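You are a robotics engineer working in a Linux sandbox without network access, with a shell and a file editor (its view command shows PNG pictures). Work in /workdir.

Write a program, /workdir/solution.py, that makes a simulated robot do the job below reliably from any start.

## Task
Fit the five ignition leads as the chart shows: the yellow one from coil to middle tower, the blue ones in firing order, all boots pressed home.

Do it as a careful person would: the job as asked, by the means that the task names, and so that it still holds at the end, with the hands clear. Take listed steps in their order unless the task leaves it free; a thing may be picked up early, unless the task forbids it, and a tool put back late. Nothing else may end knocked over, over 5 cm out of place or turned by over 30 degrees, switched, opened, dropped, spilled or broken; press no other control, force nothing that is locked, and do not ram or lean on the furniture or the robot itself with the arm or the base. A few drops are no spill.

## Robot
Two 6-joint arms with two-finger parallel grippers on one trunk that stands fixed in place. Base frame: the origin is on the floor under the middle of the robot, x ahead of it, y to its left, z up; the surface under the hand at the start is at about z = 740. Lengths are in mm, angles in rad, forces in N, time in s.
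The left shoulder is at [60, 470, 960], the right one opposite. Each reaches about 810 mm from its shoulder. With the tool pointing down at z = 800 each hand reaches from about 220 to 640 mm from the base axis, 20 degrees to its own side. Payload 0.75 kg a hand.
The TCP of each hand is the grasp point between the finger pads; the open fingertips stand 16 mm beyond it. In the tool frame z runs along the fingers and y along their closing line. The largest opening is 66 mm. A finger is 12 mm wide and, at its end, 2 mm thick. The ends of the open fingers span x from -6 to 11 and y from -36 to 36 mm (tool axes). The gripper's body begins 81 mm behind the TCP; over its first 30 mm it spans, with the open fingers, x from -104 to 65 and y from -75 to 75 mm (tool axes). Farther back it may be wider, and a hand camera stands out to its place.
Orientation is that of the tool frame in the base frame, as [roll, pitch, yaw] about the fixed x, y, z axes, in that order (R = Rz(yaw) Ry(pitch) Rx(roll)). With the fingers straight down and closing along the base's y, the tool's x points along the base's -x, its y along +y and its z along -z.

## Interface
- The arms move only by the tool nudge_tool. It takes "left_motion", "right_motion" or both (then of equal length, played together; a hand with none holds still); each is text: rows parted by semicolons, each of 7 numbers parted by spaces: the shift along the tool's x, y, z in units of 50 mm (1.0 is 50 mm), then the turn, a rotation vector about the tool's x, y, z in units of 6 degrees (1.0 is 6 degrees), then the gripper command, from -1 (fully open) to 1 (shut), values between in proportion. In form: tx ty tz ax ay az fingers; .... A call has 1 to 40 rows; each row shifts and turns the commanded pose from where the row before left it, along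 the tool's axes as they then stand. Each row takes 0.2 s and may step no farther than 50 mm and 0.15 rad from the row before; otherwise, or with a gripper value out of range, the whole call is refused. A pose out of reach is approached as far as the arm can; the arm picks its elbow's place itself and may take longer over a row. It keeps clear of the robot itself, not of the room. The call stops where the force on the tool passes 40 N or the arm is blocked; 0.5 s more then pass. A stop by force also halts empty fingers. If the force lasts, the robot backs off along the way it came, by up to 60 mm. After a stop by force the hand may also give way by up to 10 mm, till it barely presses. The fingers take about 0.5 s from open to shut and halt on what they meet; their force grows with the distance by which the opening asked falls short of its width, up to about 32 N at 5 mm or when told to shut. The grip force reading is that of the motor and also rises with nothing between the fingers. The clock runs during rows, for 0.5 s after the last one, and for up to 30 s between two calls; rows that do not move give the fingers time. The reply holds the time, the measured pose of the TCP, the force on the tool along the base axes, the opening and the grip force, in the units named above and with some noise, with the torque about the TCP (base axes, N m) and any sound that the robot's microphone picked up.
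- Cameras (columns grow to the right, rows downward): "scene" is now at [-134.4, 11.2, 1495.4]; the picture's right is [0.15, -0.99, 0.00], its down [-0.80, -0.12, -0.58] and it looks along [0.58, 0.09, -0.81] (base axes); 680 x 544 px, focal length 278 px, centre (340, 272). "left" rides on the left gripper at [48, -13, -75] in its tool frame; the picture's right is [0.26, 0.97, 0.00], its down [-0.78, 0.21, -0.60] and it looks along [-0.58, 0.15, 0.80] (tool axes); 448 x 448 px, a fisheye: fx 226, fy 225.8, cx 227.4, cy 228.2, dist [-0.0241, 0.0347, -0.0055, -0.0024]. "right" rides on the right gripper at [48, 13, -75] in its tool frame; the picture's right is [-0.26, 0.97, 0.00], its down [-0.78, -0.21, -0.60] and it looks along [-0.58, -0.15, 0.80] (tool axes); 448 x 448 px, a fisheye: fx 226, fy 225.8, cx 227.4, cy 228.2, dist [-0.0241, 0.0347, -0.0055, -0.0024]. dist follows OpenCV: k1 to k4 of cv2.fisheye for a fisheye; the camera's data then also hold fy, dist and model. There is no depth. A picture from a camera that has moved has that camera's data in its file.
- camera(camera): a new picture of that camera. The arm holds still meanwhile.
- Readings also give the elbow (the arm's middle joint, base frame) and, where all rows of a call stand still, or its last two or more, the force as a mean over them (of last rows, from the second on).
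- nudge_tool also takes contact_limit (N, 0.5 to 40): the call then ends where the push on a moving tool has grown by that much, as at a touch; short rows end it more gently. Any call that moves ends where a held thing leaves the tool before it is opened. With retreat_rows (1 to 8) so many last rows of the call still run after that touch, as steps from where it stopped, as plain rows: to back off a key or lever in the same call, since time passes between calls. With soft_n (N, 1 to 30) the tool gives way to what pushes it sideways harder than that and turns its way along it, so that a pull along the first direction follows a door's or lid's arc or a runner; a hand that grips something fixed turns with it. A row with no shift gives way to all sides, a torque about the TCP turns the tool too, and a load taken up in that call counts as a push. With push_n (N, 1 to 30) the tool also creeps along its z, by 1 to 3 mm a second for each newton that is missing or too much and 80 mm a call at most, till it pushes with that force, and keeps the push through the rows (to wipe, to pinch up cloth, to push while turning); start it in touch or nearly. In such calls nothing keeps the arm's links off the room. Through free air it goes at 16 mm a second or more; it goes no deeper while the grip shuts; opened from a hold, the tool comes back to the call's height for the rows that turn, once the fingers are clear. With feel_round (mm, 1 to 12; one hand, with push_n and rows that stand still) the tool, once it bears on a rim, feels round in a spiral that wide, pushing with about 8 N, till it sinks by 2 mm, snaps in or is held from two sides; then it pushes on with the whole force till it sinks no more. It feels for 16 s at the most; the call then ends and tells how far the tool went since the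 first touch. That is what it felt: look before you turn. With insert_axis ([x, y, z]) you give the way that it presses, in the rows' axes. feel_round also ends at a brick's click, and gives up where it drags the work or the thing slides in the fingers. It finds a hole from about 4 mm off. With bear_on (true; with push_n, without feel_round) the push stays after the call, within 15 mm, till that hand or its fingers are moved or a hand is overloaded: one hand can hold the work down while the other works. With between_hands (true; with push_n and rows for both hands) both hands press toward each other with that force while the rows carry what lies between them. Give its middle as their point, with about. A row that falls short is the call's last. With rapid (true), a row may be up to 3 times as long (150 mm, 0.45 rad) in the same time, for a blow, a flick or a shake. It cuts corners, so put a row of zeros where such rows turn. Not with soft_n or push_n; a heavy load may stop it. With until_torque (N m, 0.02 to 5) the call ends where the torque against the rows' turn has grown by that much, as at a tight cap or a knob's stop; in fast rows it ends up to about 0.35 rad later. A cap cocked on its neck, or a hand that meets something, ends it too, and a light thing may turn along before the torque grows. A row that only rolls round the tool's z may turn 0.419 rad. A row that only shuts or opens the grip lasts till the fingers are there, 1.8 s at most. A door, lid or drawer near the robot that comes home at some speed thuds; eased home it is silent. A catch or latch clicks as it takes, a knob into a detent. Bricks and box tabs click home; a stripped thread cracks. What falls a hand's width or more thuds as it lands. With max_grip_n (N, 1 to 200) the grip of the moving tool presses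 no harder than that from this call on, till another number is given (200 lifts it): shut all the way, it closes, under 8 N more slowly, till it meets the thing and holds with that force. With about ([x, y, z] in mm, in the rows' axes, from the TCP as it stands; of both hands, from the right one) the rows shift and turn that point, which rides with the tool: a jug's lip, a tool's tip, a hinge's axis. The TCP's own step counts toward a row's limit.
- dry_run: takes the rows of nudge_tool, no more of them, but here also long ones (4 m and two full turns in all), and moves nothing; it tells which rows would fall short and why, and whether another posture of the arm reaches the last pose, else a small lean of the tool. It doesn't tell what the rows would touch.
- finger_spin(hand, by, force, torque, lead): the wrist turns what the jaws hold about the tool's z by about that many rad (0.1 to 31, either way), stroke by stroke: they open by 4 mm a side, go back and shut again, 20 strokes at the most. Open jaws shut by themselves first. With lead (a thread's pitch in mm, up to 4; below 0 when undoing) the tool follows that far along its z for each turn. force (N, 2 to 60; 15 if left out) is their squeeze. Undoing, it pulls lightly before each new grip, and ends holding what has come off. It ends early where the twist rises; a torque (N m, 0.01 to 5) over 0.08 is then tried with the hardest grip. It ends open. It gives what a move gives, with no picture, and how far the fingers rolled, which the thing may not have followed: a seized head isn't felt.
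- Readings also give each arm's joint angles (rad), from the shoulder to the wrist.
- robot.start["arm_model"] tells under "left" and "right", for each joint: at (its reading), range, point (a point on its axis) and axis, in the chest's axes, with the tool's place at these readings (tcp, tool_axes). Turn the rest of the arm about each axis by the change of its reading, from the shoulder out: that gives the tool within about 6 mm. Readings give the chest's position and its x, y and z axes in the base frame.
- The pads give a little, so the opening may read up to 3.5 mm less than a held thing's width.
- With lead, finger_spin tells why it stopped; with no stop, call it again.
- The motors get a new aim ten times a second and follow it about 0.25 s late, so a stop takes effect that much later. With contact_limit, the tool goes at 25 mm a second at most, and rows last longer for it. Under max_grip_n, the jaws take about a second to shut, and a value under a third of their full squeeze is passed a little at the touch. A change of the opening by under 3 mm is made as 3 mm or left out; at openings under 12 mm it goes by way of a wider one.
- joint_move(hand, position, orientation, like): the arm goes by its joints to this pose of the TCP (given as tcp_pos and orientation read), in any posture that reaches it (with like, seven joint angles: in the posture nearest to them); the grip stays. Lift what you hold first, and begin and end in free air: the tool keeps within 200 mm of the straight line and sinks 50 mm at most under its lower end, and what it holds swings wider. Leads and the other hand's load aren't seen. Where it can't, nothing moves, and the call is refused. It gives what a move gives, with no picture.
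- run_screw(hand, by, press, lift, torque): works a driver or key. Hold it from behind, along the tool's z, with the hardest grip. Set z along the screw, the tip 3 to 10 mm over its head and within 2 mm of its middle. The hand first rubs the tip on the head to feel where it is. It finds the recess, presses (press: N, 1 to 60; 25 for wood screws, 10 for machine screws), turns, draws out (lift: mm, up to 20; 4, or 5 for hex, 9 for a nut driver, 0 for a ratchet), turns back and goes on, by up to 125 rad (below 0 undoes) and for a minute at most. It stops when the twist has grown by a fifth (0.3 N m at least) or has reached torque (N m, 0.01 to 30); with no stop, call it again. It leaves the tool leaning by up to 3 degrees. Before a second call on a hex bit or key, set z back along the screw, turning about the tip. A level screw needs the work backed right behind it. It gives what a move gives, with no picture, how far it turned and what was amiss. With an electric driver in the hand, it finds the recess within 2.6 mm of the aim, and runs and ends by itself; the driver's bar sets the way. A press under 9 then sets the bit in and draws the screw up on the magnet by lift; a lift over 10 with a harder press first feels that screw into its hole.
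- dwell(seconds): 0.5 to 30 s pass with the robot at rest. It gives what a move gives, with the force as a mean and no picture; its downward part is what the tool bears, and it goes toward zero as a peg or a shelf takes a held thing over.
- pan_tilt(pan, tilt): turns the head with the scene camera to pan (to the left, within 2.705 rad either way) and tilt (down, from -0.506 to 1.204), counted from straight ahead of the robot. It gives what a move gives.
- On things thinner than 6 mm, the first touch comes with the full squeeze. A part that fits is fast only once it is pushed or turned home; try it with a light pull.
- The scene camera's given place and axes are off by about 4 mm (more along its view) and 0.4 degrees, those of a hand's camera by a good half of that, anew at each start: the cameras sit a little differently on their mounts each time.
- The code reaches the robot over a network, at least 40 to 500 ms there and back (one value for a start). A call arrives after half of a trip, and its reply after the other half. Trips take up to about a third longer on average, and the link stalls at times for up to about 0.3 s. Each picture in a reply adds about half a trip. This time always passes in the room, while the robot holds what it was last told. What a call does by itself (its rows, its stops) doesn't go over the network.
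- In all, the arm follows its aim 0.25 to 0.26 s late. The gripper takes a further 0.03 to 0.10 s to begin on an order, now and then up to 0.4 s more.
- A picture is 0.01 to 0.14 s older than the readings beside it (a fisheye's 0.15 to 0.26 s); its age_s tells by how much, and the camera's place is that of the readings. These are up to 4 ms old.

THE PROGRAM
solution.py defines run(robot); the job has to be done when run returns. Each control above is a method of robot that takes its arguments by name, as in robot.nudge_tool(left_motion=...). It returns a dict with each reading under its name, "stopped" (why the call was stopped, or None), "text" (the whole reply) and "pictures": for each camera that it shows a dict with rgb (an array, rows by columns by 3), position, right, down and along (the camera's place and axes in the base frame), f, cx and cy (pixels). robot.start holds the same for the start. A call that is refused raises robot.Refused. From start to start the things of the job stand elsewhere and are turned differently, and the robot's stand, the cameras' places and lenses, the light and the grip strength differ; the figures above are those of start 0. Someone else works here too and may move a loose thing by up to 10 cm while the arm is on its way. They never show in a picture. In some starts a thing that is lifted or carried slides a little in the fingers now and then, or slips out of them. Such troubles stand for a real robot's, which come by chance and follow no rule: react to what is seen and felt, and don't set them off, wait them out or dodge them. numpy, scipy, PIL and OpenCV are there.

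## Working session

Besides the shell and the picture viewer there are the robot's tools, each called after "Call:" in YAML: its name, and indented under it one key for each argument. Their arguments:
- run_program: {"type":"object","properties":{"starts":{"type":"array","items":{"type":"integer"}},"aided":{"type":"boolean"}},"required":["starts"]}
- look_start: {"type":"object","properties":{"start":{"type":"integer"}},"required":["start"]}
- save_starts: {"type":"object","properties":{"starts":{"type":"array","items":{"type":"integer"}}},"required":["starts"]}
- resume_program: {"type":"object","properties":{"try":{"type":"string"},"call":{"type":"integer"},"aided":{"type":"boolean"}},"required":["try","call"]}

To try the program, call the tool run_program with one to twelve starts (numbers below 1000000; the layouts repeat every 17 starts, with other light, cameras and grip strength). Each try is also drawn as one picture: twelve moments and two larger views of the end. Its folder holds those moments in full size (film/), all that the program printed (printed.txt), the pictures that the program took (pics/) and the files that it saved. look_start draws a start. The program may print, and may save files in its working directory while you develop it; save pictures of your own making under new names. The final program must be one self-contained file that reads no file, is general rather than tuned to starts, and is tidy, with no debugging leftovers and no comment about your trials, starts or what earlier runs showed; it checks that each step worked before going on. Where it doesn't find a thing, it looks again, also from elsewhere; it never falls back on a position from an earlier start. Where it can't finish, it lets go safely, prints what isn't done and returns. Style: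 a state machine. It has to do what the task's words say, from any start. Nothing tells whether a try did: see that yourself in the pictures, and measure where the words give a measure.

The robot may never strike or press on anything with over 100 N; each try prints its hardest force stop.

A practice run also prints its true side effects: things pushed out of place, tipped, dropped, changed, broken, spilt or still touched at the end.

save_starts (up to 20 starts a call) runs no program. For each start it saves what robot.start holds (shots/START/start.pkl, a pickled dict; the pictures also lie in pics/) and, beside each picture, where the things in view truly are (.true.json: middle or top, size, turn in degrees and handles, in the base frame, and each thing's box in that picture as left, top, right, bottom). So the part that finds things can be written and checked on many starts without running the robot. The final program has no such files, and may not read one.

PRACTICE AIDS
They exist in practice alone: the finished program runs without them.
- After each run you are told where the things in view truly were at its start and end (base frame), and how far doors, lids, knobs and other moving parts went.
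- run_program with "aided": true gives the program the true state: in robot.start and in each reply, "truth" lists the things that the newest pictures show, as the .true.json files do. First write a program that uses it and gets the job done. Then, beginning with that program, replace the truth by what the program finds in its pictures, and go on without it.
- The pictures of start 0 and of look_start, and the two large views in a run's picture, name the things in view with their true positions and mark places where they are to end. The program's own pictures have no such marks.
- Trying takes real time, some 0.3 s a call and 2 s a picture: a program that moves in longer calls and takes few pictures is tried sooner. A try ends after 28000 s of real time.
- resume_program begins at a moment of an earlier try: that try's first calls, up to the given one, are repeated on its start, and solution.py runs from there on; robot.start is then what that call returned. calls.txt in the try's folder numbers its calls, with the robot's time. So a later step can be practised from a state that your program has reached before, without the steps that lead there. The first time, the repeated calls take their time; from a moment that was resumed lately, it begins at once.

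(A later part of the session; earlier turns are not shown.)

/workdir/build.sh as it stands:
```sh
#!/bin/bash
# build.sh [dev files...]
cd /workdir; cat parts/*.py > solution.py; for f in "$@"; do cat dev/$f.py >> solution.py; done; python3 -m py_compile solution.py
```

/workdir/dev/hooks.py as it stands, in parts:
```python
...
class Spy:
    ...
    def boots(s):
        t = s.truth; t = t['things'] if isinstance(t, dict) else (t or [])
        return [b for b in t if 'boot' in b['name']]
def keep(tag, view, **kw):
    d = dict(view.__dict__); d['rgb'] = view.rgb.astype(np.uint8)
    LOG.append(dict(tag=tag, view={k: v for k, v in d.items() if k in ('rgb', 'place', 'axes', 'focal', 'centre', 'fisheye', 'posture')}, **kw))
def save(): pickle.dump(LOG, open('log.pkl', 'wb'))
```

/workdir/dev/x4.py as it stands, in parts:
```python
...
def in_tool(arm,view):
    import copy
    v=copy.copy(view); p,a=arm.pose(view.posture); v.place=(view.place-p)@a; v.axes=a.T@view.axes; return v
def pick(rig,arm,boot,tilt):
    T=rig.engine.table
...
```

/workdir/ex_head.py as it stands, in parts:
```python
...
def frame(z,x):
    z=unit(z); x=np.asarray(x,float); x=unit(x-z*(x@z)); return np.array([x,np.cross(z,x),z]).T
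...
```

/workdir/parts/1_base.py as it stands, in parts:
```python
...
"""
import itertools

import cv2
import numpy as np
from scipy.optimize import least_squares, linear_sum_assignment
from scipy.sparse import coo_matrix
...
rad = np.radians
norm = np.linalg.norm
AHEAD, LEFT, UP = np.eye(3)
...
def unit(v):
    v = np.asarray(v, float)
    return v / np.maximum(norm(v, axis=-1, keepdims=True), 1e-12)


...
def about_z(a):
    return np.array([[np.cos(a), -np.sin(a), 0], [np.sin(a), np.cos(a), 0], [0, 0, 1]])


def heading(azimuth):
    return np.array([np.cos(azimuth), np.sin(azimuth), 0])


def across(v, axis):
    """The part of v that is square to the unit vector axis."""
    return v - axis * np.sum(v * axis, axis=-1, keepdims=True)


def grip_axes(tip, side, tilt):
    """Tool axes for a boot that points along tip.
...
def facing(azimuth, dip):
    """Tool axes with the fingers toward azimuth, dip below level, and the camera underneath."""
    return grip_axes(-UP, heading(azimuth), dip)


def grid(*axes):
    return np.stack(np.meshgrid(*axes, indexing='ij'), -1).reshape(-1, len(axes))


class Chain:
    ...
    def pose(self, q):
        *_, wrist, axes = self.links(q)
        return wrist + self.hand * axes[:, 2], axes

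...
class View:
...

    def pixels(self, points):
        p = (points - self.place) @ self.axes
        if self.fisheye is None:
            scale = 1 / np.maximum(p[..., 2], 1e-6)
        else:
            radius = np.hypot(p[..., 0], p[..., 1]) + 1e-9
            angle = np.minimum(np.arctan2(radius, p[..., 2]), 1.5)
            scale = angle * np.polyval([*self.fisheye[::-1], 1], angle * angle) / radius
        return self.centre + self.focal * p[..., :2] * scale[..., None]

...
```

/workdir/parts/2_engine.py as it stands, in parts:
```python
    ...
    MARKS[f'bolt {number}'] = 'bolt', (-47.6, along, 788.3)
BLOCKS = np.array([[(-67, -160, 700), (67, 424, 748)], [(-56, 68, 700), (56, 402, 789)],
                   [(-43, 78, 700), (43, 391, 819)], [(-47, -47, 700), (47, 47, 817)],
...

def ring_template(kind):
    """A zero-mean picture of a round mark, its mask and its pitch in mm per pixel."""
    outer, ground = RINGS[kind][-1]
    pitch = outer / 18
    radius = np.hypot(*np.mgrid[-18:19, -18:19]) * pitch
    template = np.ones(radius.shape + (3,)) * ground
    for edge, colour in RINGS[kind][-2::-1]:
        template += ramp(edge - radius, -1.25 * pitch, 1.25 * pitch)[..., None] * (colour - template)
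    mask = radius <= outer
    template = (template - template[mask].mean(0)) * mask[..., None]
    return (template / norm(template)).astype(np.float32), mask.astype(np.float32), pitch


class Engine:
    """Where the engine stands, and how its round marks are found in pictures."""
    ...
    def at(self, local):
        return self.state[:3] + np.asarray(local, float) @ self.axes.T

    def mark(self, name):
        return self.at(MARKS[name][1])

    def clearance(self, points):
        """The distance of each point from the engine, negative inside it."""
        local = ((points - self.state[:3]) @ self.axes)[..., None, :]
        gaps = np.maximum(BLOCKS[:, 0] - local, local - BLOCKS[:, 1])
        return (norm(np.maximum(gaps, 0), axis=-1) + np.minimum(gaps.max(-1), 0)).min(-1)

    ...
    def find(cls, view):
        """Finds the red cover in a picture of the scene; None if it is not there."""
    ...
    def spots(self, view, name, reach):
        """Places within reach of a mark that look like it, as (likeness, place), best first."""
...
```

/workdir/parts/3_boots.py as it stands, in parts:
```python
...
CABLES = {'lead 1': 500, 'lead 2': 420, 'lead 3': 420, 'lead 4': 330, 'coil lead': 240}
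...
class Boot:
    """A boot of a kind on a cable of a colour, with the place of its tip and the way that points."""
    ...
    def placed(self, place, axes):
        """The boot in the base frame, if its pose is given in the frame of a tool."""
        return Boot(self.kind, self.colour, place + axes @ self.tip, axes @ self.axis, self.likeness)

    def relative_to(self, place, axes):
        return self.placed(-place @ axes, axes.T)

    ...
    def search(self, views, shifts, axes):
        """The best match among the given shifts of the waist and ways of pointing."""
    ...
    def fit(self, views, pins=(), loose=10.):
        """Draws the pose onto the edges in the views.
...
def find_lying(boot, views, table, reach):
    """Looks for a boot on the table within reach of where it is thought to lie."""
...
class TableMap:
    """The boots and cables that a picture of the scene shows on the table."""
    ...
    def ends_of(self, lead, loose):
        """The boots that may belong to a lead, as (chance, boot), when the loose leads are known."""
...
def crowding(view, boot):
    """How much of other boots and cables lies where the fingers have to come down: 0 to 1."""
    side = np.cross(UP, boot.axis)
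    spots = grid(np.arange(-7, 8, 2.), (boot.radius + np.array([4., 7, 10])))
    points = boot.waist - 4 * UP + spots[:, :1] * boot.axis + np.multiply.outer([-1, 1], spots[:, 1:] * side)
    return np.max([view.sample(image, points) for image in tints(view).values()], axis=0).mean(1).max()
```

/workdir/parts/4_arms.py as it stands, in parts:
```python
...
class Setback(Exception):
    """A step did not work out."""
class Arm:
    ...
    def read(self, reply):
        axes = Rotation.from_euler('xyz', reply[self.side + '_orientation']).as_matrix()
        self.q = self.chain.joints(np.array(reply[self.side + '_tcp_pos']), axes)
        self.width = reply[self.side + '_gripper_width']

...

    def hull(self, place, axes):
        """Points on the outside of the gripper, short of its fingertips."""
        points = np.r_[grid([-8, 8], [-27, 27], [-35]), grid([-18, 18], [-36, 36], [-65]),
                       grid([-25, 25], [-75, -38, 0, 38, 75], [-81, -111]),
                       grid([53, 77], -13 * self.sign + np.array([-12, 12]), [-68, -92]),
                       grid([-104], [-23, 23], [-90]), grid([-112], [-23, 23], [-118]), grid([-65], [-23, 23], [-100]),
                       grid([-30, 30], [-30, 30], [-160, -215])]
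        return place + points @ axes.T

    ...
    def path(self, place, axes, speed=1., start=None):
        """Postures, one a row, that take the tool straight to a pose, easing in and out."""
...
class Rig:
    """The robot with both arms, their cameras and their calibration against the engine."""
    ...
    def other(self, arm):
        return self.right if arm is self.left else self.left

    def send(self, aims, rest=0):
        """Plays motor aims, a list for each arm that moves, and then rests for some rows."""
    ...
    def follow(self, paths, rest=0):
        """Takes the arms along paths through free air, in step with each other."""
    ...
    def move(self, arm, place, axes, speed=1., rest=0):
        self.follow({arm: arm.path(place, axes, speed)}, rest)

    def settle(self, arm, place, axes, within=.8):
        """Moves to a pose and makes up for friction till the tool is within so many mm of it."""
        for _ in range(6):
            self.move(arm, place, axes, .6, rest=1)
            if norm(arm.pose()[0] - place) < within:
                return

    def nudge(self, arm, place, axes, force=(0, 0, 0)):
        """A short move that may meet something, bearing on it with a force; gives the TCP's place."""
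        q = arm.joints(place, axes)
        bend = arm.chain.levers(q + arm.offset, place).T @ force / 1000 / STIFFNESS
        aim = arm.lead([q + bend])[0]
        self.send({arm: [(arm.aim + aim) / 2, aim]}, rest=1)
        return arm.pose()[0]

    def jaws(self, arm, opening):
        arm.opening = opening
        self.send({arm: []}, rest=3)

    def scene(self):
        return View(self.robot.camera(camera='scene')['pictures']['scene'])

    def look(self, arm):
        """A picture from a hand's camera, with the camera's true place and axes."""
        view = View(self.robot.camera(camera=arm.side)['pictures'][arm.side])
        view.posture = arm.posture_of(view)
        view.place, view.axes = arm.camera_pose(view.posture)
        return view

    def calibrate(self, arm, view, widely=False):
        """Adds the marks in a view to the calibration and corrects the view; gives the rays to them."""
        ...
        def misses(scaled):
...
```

```bash
cd /workdir && python3 - <<'E'
p='parts/1_base.py'; s=open(p).read()
s=s.replace("import itertools\n","import copy\nimport itertools\n").replace("least_squares, linear_sum_assignment","least_squares")
s=s.replace('''    def pixels(self, points):''','''    def from_tool(self, place, axes):
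        """This view in the frame of the tool that holds a boot before it."""
        view = copy.copy(self)
        view.place, view.axes, view.gripping = (self.place - place) @ axes, axes.T @ self.axes, True
        return view

    def pixels(self, points):''')
open(p,'w').write(s)

p='parts/2_engine.py'; s=open(p).read()
a=s.index("BLOCKS = "); b=s.index("def ring_template")
s=s[:a]+'''# Boxes round the plate, the head, its cover, the cap and the coil, with room for fitted boots.
BLOCKS = np.array([[(-67, -160, 700), (67, 424, 748)], [(-56, 68, 700), (56, 402, 789)],
                   [(-43, 78, 700), (43, 391, 819)], [(-12, 100, 700), (12, 370, 890)],
                   [(-47, -47, 700), (47, 47, 817)], [(-34, -34, 700), (34, 34, 890)],
                   [(-18, -135, 700), (28, -89, 832)], [(-4, -121, 700), (14, -103, 900)]], float)


'''+s[b:]
open(p,'w').write(s)

p='parts/4_arms.py'; s=open(p).read()
s=s.replace('''    def hull(self, place, axes):''','''    def radial(self, place):
        """The azimuth from the shoulder to a place."""
        x, y, _ = place - self.chain.shoulder
        return np.arctan2(y, x)

    def holding(self, tip, azimuth):
        """The tool's pose that holds its boot pointing down with the tip at a place."""
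        side = unit(across(LEFT, self.held.axis))
        axes = facing(azimuth, 0) @ np.array([self.held.axis, side, np.cross(self.held.axis, side)])
        return tip - axes @ self.held.tip, axes

    def boot(self):
        """The held boot in the base frame."""
        return self.held.placed(*self.pose())

    def hull(self, place, axes):''')
s=s.replace('''    def jaws(self, arm, opening):''','''    def relax(self, arm):
        """Takes the push off an arm."""
        aim = arm.q - arm.lag.mean(0)
        self.send({arm: [(arm.aim + aim) / 2, aim]}, rest=1)

    def jaws(self, arm, opening):''')
open(p,'w').write(s)
E
cat > parts/5_job.py <<'E'
# ---------------------------------------------------------------- the job

# The far towers come first, then the middle one, then the near ones: the fingers come from the near side.
ORDER = ('lead 1', 'lead 3', 'coil lead', 'lead 2', 'lead 4')
DIP = rad(33)           # how far the fingers lean toward the tip of a boot that they take
CABLE_DIP = rad(10)     # the same for a hand that takes the cable behind the boot
PUSHES = (10, 15, 20, 24, 28, 32, 36)
# Views of the engine for each arm: the TCP in the engine's frame, the azimuth and the dip in degrees.
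SURVEY = {'left': (((-120, 270, 1000), -10, 80), ((-55, 330, 905), -5, 60), ((-30, 225, 895), -15, 42),
                   ((-20, 430, 910), -75, 65), ((-190, 230, 890), -15, 58)),
          'right': (((-95, 50, 980), 20, 80), ((-45, 0, 920), 5, 62), ((-25, 0, 895), -8, 42),
                    ((-50, -150, 930), 70, 70), ((-190, 20, 890), 5, 58))}


def holes_of(lead):
    """The hole that is filled first, by the right hand, and the other one."""
    return ('middle tower', 'coil') if lead == 'coil lead' else (f'tower {lead[-1]}', f'plug {lead[-1]}')


def kind_for(hole):
    return 'plug' if hole.startswith('plug') else 'tower'


class Job:
    """The state machine: each state is a method that gives the next one."""

    def __init__(self, robot):
        self.robot = robot
        self.rig = Rig(robot)
        self.left, self.right = self.rig.arms
        self.todo = list(ORDER)
        self.seated = set()
        self.misses = []        # where a boot could not be picked up
        self.setbacks = 0

    @property
    def engine(self):
        return self.rig.engine

    @property
    def lead(self):
        return self.todo[0]

    def run(self):
        state = self.survey
        while state:
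            try:
                state = state()
            except (Setback, self.robot.Refused) as trouble:
                print(f'{state.__name__}: {trouble}')
                self.setbacks += 1
                state = None

    # ------------------------------------------------------------ finding the engine

    def park(self, *arms):
        self.rig.follow({arm: arm.path(np.array([300, 380 * arm.sign, 1050.]), facing(0, rad(90))) for arm in arms})

    def survey(self):
        rig = self.rig
        self.park(*rig.arms)
        seen = Engine.find(rig.scene())
        if seen is None:
            raise Setback('the engine is not in sight')
        rig.engine = copy.deepcopy(seen)
        for arm in rig.arms:
            marks = 0
            for k, (local, azimuth, dip) in enumerate(SURVEY[arm.side]):
                place, axes = self.engine.at(local), facing(rad(azimuth), rad(dip))
                for _ in range(40):
                    if arm.slack(place, axes) < .1:
                        place = place - 10 * heading(arm.radial(place))
                rig.move(arm, place, axes, rest=1)
                marks += len(rig.calibrate(arm, rig.look(arm), widely=k < 2))
            self.park(arm)
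            if marks < 18:
                raise Setback(f'the {arm.side} hand found too few marks on the engine')
        self.seen = seen
        return self.choose

    def table_map(self):
        """The table in a new picture of the scene, lined up with the engine as the hands found it."""
        view = self.rig.scene()
        middle, twist = np.array([0, 150, 0]), self.engine.axes @ self.seen.axes.T
        view.place, view.axes = self.engine.at(middle) + twist @ (view.place - self.seen.at(middle)), twist @ view.axes
        return TableMap(view, self.engine)

    # ------------------------------------------------------------ from the table into both hands

    def pick_pose(self, boot, tilt):
        axes = grip_axes(unit(across(boot.axis, UP)), -UP, tilt)
        return boot.waist - axes @ (2, 0, 10), axes

    def pick_tilt(self, arm, boot):
        """The best tilt with which an arm can take a boot off the table; None if it cannot."""
        for tilt in rad([32, 26, 18, 8, -5, -20]):
            place, axes = self.pick_pose(boot, tilt)
            if (min(arm.slack(place + height * UP, axes) for height in (-5, 60, 120)) > .08
                    and self.engine.clearance(arm.hull(place, axes)).min() > 8):
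                return tilt

    def choose(self):
        if not self.todo:
            return None
        self.park(*self.rig.arms)
        table = self.table_map()
        options = []
        for chance, boot in table.ends_of(self.lead, self.todo):
            for arm in self.rig.arms:
                tilt = self.pick_tilt(arm, boot)
                if tilt is not None:
                    own = self.lead == 'coil lead' or (arm is self.right) == (boot.kind == 'tower')
                    stays = tilt > rad(22) and not (arm is self.left and self.passes_on())
                    tried = sum(norm(boot.waist - miss) < 25 for miss in self.misses)
                    worth = 4 * chance + boot.likeness + 2 * own + .7 * stays + .5 * tilt
                    options.append((worth - 2 * crowding(table.view, boot) - 1.5 * tried, arm, boot))
        if not options:
            raise Setback(f'no boot of {self.lead} is in sight and in reach')
        _, self.holder, self.target = max(options, key=lambda option: option[0])
        return self.pick

    def pick(self):
        rig, arm, boot = self.rig, self.holder, self.target
        tilt = self.pick_tilt(arm, boot)
        self.misses.append(boot.waist)
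        arm.opening = 66
        for height, reach in ((120, 30), (60, 6)):
            place, axes = self.pick_pose(boot, tilt)
            rig.move(arm, place + height * UP, axes, rest=1)
            boot = find_lying(boot, [rig.look(arm)], self.engine.table, reach)
            tilt = self.pick_tilt(arm, boot)
            if boot.likeness < .72 or tilt is None:
                raise Setback('the boot is not where it was seen')
        place, axes = self.pick_pose(boot, tilt)
        arm.opening = 2 * boot.radius + 15
        rig.move(arm, place + 20 * UP, axes, .6)
        rig.settle(arm, place + 8 * UP, axes, 1.2)
        for height in range(5, -7, -2):
            if rig.nudge(arm, place + height * UP, axes)[2] > place[2] + height + 1.6:
                break
        self.grip(arm, boot)
        rig.move(arm, place + 70 * UP, axes, .5)
        self.misses.pop()
        return self.hang

    def grip(self, arm, boot, width=None):
        """Shuts the fingers on a boot, or on a cable of the given width, and checks what they hold."""
        self.rig.jaws(arm, 0)
        if not -3.6 < arm.width - (width or 2 * boot.radius) < 1.5:
            self.rig.jaws(arm, 2 * boot.radius + 15)
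            raise Setback(f'the {arm.side} fingers did not shut on the boot')
        arm.held = boot.relative_to(*arm.pose())

    def passes_on(self):
        """Whether the left hand cannot reach the lead's second hole, and has to pass that end on."""
        hole = holes_of(self.lead)[1]
        return self.lead == 'coil lead' or self.approach(self.left, hole) is None

    def hanging(self):
        """The holder's pose for letting the lead hang, and the lower boot as it should then hang."""
        arm, upper = self.holder, self.holder.held
        hole = holes_of(self.lead)[arm is self.right]
        lower = Boot(kind_for(hole), upper.colour, (self.engine.state[0] - 165, 45 * arm.sign, 0), -UP)
        lower.tip[2] = self.engine.table + 70
        axes = grip_axes(UP, heading(arm.radial(lower.tip) + arm.sign * rad(25)), DIP)
        bend = lower.at(lower.length + CABLES[self.lead] - 45)
        return bend - axes @ upper.at(upper.length + 45), axes, lower

    def hang(self):
        """Lifts the lead by one end till it hangs free."""
        arm = self.holder
        place, axes, _ = self.hanging()
        self.rig.move(arm, place - 170 * UP, axes)
        self.rig.move(arm, place, axes, .25)
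        return self.catch

    def find_hanging(self, arm, boot, azimuth, reach):
        """Looks for a boot that points down, from two places, and waits till it is still."""
        rig, axes = self.rig, facing(azimuth, DIP)
        arm.opening = 66
        rig.move(arm, boot.waist - 75 * heading(azimuth) + 20 * UP, axes, rest=1)
        sideways = np.linspace(-reach, reach, 33)
        shifts = grid(sideways, sideways, np.linspace(-reach, reach, 21) * .6)
        for _ in range(12):
            far = rig.look(arm)
            last, boot = boot, boot.search([far], shifts, [-UP]).fit([far])
            if boot.likeness < .6:
                raise Setback('no boot hangs where the length of the lead would put it')
            if norm(far.pixels(boot.waist) - far.pixels(last.waist)) < 1.5:
                break
            shifts = shifts + last.waist - boot.waist
            self.robot.dwell(seconds=.7)
        rig.move(arm, boot.waist - 40 * heading(azimuth) + 12 * arm.sign * np.cross(UP, heading(azimuth)), axes, .6, rest=1)
        near = rig.look(arm)
        steps = np.arange(-12, 12.1, 1.5)
        boot = boot.search([far, near], grid(steps, steps, steps / 2), [-UP])
        boot = boot.fit([far, near], [(s, way, boot.at(s) @ way, 4) for s in (0, boot.length) for way in (AHEAD, LEFT)])
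        if boot.likeness < .6:
            raise Setback('the hanging boot is not clear to see')
        return boot

    def take(self, arm, boot, azimuth, by_cable=False):
        """Takes a boot that points down, from the side; or its cable, so that the other hand can take the boot."""
        axes = facing(azimuth, CABLE_DIP if by_cable else DIP)
        place = boot.at(boot.length + 28) if by_cable else boot.waist - axes @ (2, 0, 5)
        arm.opening = 2 * boot.radius + 16
        self.rig.move(arm, place - 35 * heading(azimuth), axes, .6)
        self.rig.settle(arm, place, axes, 1.2)
        self.grip(arm, boot, 7 if by_cable else None)

    def catch(self):
        """The free hand takes the lower end."""
        arm, lower = self.rig.other(self.holder), self.hanging()[2]
        azimuth = arm.radial(lower.tip) + arm.sign * rad(30)
        boot = self.find_hanging(arm, lower, azimuth, 40)
        self.take(arm, boot, azimuth, by_cable=arm is self.left and self.passes_on())
        upper = self.holder.held
        if upper.axis[2] < np.sin(rad(22)) or self.holder is self.left and self.passes_on():
            return self.turn_over
        return self.carry

    def both_level(self):
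        """From a hanging lead to an arch between the hands, in front of the engine."""
        rig, span = self.rig, .55 * CABLES[self.lead] + 50
        place, axes = self.holder.pose()
        rig.move(self.holder, place - 30 * UP, axes)
        paths = {}
        for arm in rig.arms:
            tip = np.array([self.engine.state[0] - 165, arm.sign * span / 2, 900])
            paths[arm] = arm.path(*arm.holding(tip, arm.radial(tip) + arm.sign * rad(30)), .7)
        rig.follow(paths)

    def turn_over(self):
        """Hangs the lead from the other hand, so that the first can take its end anew."""
        rig, arm = self.rig, self.holder
        self.both_level()
        self.holder = rig.other(arm)
        place, axes, lower = self.hanging()
        azimuth = arm.radial(lower.tip) + arm.sign * rad(30)
        rig.follow({self.holder: self.holder.path(place - 30 * UP, axes, .7),
                    arm: arm.path(*arm.holding(lower.tip, azimuth), .7)})
        rig.move(self.holder, place - 8 * UP, axes, .5)
        self.let_go(arm)
        return self.hang

    def let_go(self, arm):
        """Opens the fingers and draws them back."""
        self.rig.jaws(arm, 2 * arm.held.radius + 13)
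        arm.held = None
        place, axes = arm.pose()
        self.rig.move(arm, place - 60 * axes[:, 2], axes, .5)

    # ------------------------------------------------------------ into the holes

    def approach(self, arm, hole, wish=0.):
        """The azimuth from which an arm best comes to a hole, near the wished one; None if it cannot."""
        best, waist = (.04, None), self.engine.mark(hole) + 18 * UP
        for azimuth in wish + rad(np.arange(-30, 31, 5)):
            slack = min(arm.slack(waist + height * UP, facing(azimuth, DIP)) for height in (-25, 50))
            inward = arm.sign * (azimuth - arm.radial(waist)) < 0
            if inward == bool(wish):
                best = max(best, (min(slack, .3) * (1 - .3 * abs(azimuth - wish)), azimuth), key=lambda pair: pair[0])
        return best[1]

    def carry(self):
        """Brings both ends before their holes."""
        first, second = holes_of(self.lead)
        self.both_level()
        if self.passes_on():
            tip = self.engine.at((-75, 140, 835))
            azimuth = self.left.radial(tip) + rad(25)
        else:
            tip, azimuth = self.engine.mark(second) + (-40, 45, 45), self.approach(self.left, second)
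        self.rig.follow({self.left: self.left.path(*self.left.holding(tip, azimuth), .7),
                         self.right: self.right.path(*self.right.holding(self.engine.mark(first) + (-60, 0, 55),
                                                                         self.approach(self.right, first)), .7)})
        return self.seat_first

    def gauge(self, arm, view):
        """Measures how the boot sits in the fingers."""
        view = view.from_tool(*arm.pose(view.posture))
        boot = arm.held.search([view], grid(np.arange(-10, 10.1), [-1, 0, 1], [0]), [arm.held.axis])
        boot = boot.fit([view], [(s, LEFT, 0, 1.5) for s in (boot.nose, boot.length)], loose=3)
        if boot.likeness < .5:
            raise Setback(f'the boot has shifted in the {arm.side} fingers')
        arm.held = boot

    def seat(self, arm, hole, azimuth):
        """Steers the held boot into a hole, presses it home and lets go."""
        rig, mouth = self.rig, self.engine.mark(hole)
        rig.move(arm, *arm.holding(mouth + 42 * UP, azimuth), .7, rest=1)
        view = rig.look(arm)
        self.gauge(arm, view)
        for _, place in self.engine.spots(view, hole, 4)[:1]:
            mouth = place
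        for shift in (0, 2.5, -2.5, 5, -5):
            aim = mouth + shift * heading(azimuth)
            rig.move(arm, *arm.holding(aim + 12 * UP, azimuth), .5, rest=1)
            self.gauge(arm, rig.look(arm))
            rig.settle(arm, *arm.holding(aim + 5 * UP, azimuth))
            for depth in (-2, 1, 4, 7):
                rig.nudge(arm, *arm.holding(aim - depth * UP, azimuth))
            if arm.boot().tip[2] < mouth[2] - 3:
                break
        else:
            raise Setback(f'the boot does not go into {hole}')
        rig.clicked = False
        place, axes = arm.holding(aim - arm.held.nose * UP, azimuth)
        for force in PUSHES:
            rig.nudge(arm, place, axes, -force * UP)
            if rig.clicked:
                break
        rig.relax(arm)
        if not rig.clicked:
            raise Setback(f'the boot did not click into {hole}')
        self.seated.add(hole)
        self.let_go(arm)

    def seat_first(self):
        hole = holes_of(self.lead)[0]
        self.seat(self.right, hole, self.approach(self.right, hole))
        if self.passes_on():
            return self.pass_on
        self.park(self.right)
        return self.seat_second

    def pass_on(self):
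        """The right hand takes the boot that hangs under the left fingers."""
        rig, left, right = self.rig, self.left, self.right
        tip = self.engine.at((-120, 80, 835))
        azimuth = max(right.radial(tip) + rad(45), rad(80))
        rig.move(right, self.engine.at((-150, -70, 960)), right.pose()[1])
        rig.move(right, self.engine.at((-150, -70, 930)), facing(azimuth, DIP))
        rig.move(left, *left.holding(tip, left.radial(tip) + rad(25)), .5)
        self.take(right, self.find_hanging(right, left.boot(), azimuth, 25), azimuth)
        self.let_go(left)
        self.park(left)
        return self.seat_second

    def seat_second(self):
        hole = holes_of(self.lead)[1]
        arm = self.left if self.left.held else self.right
        azimuth = self.approach(arm, hole, rad(70) if hole == 'coil' else 0.)
        if hole == 'coil':
            self.rig.move(arm, *arm.holding(self.engine.at((-95, -60, 880)), azimuth), .6)
        self.seat(arm, hole, azimuth)
        print(f'{self.lead} is fitted')
        self.todo.pop(0)
        return self.choose


def run(robot):
    Job(robot).run()
E
cat > dev/trace.py <<'E'

def truth_near(robot,p):
    B=robot.boots()
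    if not B: return None
    b=min(B,key=lambda b:norm(np.array(b['centre'])-p)); return b['centre'],b['yaw'],b['tilt']
OUT=[]
def say(*a): OUT.append(' '.join(str(x) for x in a))
def wrap(cls,name,after=None,before=None):
    f=getattr(cls,name) if cls else globals()[name]
    def g(*a,**k):
        if before: before(*a,**k)
        r=f(*a,**k)
        if after: after(r,*a,**k)
        return r
    g.__name__=name
    if cls: setattr(cls,name,g)
    else: globals()[name]=g
def bk(b): return dict(tip=b.tip.copy(),axis=b.axis.copy(),kind=b.kind,colour=b.colour,likeness=b.likeness)
def pitch(b): return round(float(np.degrees(np.arctan2(b.axis[2],b.axis[0]))),1)
for n in ('survey choose pick hang catch turn_over carry seat_first pass_on seat_second recover unplug lay_down inspect give_up').split():
    if hasattr(Job,n): wrap(Job,n,before=lambda s,n=n: say('==',n,s.todo[:1],'call',s.robot.n,'t',s.robot.t))
wrap(Job,'choose',lambda r,s: r and r.__name__=='pick' and say('   chose',s.holder.side,s.target.kind,s.target.waist,round(np.degrees(s.pick_tilt(s.holder,s.target)))))
wrap(Job,'table_map',lambda r,s: keep('scene',r.view,boots=[bk(b) for b in r.boots],n=s.robot.n))
wrap(None,'find_lying',lambda r,b,v,*a: (say('   lying',r.waist,round(r.likeness,2),'crowd',round(float(crowding(v[0],r)),2)),keep('lying',v[0],**bk(r))))
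wrap(Job,'grip',lambda r,s,a,*x: say('   grip',a.side,a.width,a.held.waist,pitch(a.held)))
wrap(Rig,'look',lambda r,s,a: setattr(s,'lastview',r))
wrap(Job,'find_hanging',lambda r,s,a,b,*x: (say('   hung',r.waist-b.waist,r.axis,round(r.likeness,2),truth_near(s.robot,r.waist)),keep('hung',s.rig.lastview,**bk(r))))
wrap(Job,'gauge',lambda r,s,a,v: (say('   gauge',a.side,a.held.tip,pitch(a.held),round(a.held.likeness,2)),keep('held',v.from_tool(*a.pose(v.posture)),**bk(a.held))))
def _nudge(r,s,a,p,ax,force=(0,0,0)): say('      nudge miss',r-p,'F',-force[2],s.robot.last[a.side+'_contact_force'],'click' if s.clicked else '')
wrap(Rig,'nudge',_nudge)
def _seat0(s,a,h,az): s.now=h,az; say('   seat',h,round(np.degrees(az))); s.rig.clicked=False
wrap(Job,'seat',before=_seat0)
def _letgo(s,a):
    if getattr(s,'now',None) and s.now[0] in s.seated:
        h,az=s.now; s.now=None; d=a.boot().tip-s.engine.mark(h); say('   SEATED',h,a.side,'tip-hole along/side/z',about_z(-az)@d,'axis',about_z(-az)@a.boot().axis)
wrap(Job,'let_go',before=_letgo)
_print=print
def print(*a): say(*a); (_print(*a) if not str(a[0]).startswith('      [') else None)
def run(robot):
    robot=Spy(robot)
    try:
        job=Job(robot); job.run()
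    except Exception:
        import traceback; print(traceback.format_exc())
    keep('scene',job.rig.scene(),boots=[],n=robot.n)
    save(); open('trace.txt','w').write('\n'.join(OUT))
E
./build.sh hooks trace
```

```text
(no output)
```

Call:
run_program:
  starts: [0]
  aided: true

```text
start 0: the program ran to its end; ended at 139 s after 59 calls; force stops 1, the hardest at 40 N; side effects: ig lead1 a is still touched; ig lead1 b is still touched; ig lead1 is still touched; picture: runs/016_start0/film.png
truly, at the start (base frame, mm): blue plug lead middle [287.0, -14.0, 744.0]; plug boot middle [293.0, 267.0, 749.0], turned 179.0 degrees; tower boot middle [282.0, -288.0, 748.0], turned 179.0 degrees; blue plug lead middle [318.0, 146.0, 744.0]; plug boot middle [335.0, 387.0, 749.0], turned 176.0 degrees; tower boot middle [301.0, -87.0, 748.0], turned 176.0 degrees; blue plug lead middle [407.0, -122.0, 744.0]; plug boot middle [356.0, 113.0, 749.0], turned -174.0 degrees; tower boot middle [468.0, -348.0, 748.0], turned -166.0 degrees; blue plug lead middle [377.0, 132.0, 748.0]; plug boot middle [380.0, 327.0, 749.0], turned -178.0 degrees; tower boot middle [345.0, -53.0, 749.0], turned -7.0 degrees; yellow coil lead middle [357.0, -244.0, 745.0]; tower boot middle [365.0, -100.0, 748.0], turned 178.0 degrees; tower boot middle [343.0, -387.0, 748.0], turned 173.0 degrees
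truly, at the end (base frame, mm): blue plug lead middle [445.0, 14.0, 1008.0]; plug boot middle [460.0, 212.0, 906.0], turned -167.0 degrees; tower boot middle [469.0, -92.0, 900.0], turned -28.0 degrees; blue plug lead middle [318.0, 146.0, 744.0]; plug boot middle [335.0, 387.0, 749.0], turned 176.0 degrees; tower boot middle [301.0, -87.0, 748.0], turned 176.0 degrees; blue plug lead middle [407.0, -122.0, 744.0]; plug boot middle [356.0, 113.0, 749.0], turned -174.0 degrees; tower boot middle [468.0, -348.0, 748.0], turned -166.0 degrees; blue plug lead middle [378.0, 132.0, 748.0]; plug boot middle [380.0, 327.0, 749.0], turned -178.0 degrees; tower boot middle [345.0, -53.0, 749.0], turned -7.0 degrees; yellow coil lead middle [357.0, -244.0, 745.0]; tower boot middle [365.0, -100.0, 748.0], turned 178.0 degrees; tower boot middle [343.0, -387.0, 748.0], turned 173.0 degrees; wiring chart middle [793.0, -97.0, 873.0], turned -96.0 degrees
carry: stopped in row 13 (left hand): the force on the tool passed its limit at 40 N (the readings are from after the stop); the commanded pose is now the measured one
```

```bash
cd /workdir && cat build.sh && wc -l parts/*.py dev/*.py && cat runs/016_start0/trace.txt | tail -40
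```

```text
#!/bin/bash
# build.sh [dev files...]
cd /workdir; cat parts/*.py > solution.py; for f in "$@"; do cat dev/$f.py >> solution.py; done; python3 -m py_compile solution.py
  176 parts/1_base.py
  143 parts/2_engine.py
  252 parts/3_boots.py
  257 parts/4_arms.py
  353 parts/5_job.py
   20 dev/b1.py
   13 dev/b2.py
   11 dev/b3.py
   12 dev/b4.py
   91 dev/e0.py
   24 dev/e1.py
   21 dev/e2.py
   17 dev/f1.py
    9 dev/f2.py
   23 dev/hooks.py
   36 dev/k1.py
   29 dev/lib.py
   13 dev/o1.py
   16 dev/p1.py
   29 dev/p2.py
   13 dev/p3.py
   13 dev/surv.py
   46 dev/trace.py
    9 dev/v1.py
    8 dev/v2.py
    8 dev/v3.py
   44 dev/x1.py
   14 dev/x2.py
   19 dev/x3.py
   61 dev/x4.py
 1780 total
== survey ['lead 1'] call 0 t 0
== choose ['lead 1'] call 24 t 63.9
   chose left plug [292.5 258.  748.9] 32
== pick ['lead 1'] call 26 t 64.8
   lying [293.28 256.76 749.9 ] 0.96 crowd 0.0
   lying [293.51 256.57 750.32] 0.97 crowd 0.0
      nudge miss [-0.2  -0.15 -0.6 ] F 0 [1.3, -2.4, 5.3] 
      nudge miss [ 1.09 -1.86  0.6 ] F 0 [-8.2, 11.6, 6.9] 
      nudge miss [ 0.87 -1.46 -0.3 ] F 0 [2.4, -5.0, 4.9] 
      nudge miss [-0.22  0.05 -0.01] F 0 [1.1, -2.1, 4.5] 
      nudge miss [-0.82  0.95  0.29] F 0 [-0.9, 2.6, 7.5] 
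      nudge miss [-0.72  0.84  2.2 ] F 0 [-12.3, 15.9, 13.1] 
   grip left 17.1 [3.82 0.15 7.95] 30.3
== hang ['lead 1'] call 40 t 89.2
== catch ['lead 1'] call 42 t 102.2
   hung [ 9.58 -3.27  2.88] [ 0.1   0.03 -0.99] 0.82 ([368.0, 38.0, 837.0], -7.0, 1)
   grip right 15.0 [1.02 1.13 4.41] 38.8
== carry ['lead 1'] call 54 t 120.9
      [58] ['stopped in row 13 (left hand): the force on the tool passed its limit at 40 N (the readings are from after the stop); the commanded pose is now the measured one']
carry: stopped in row 13 (left hand): the force on the tool passed its limit at 40 N (the readings are from after the stop); the commanded pose is now the measured one
```

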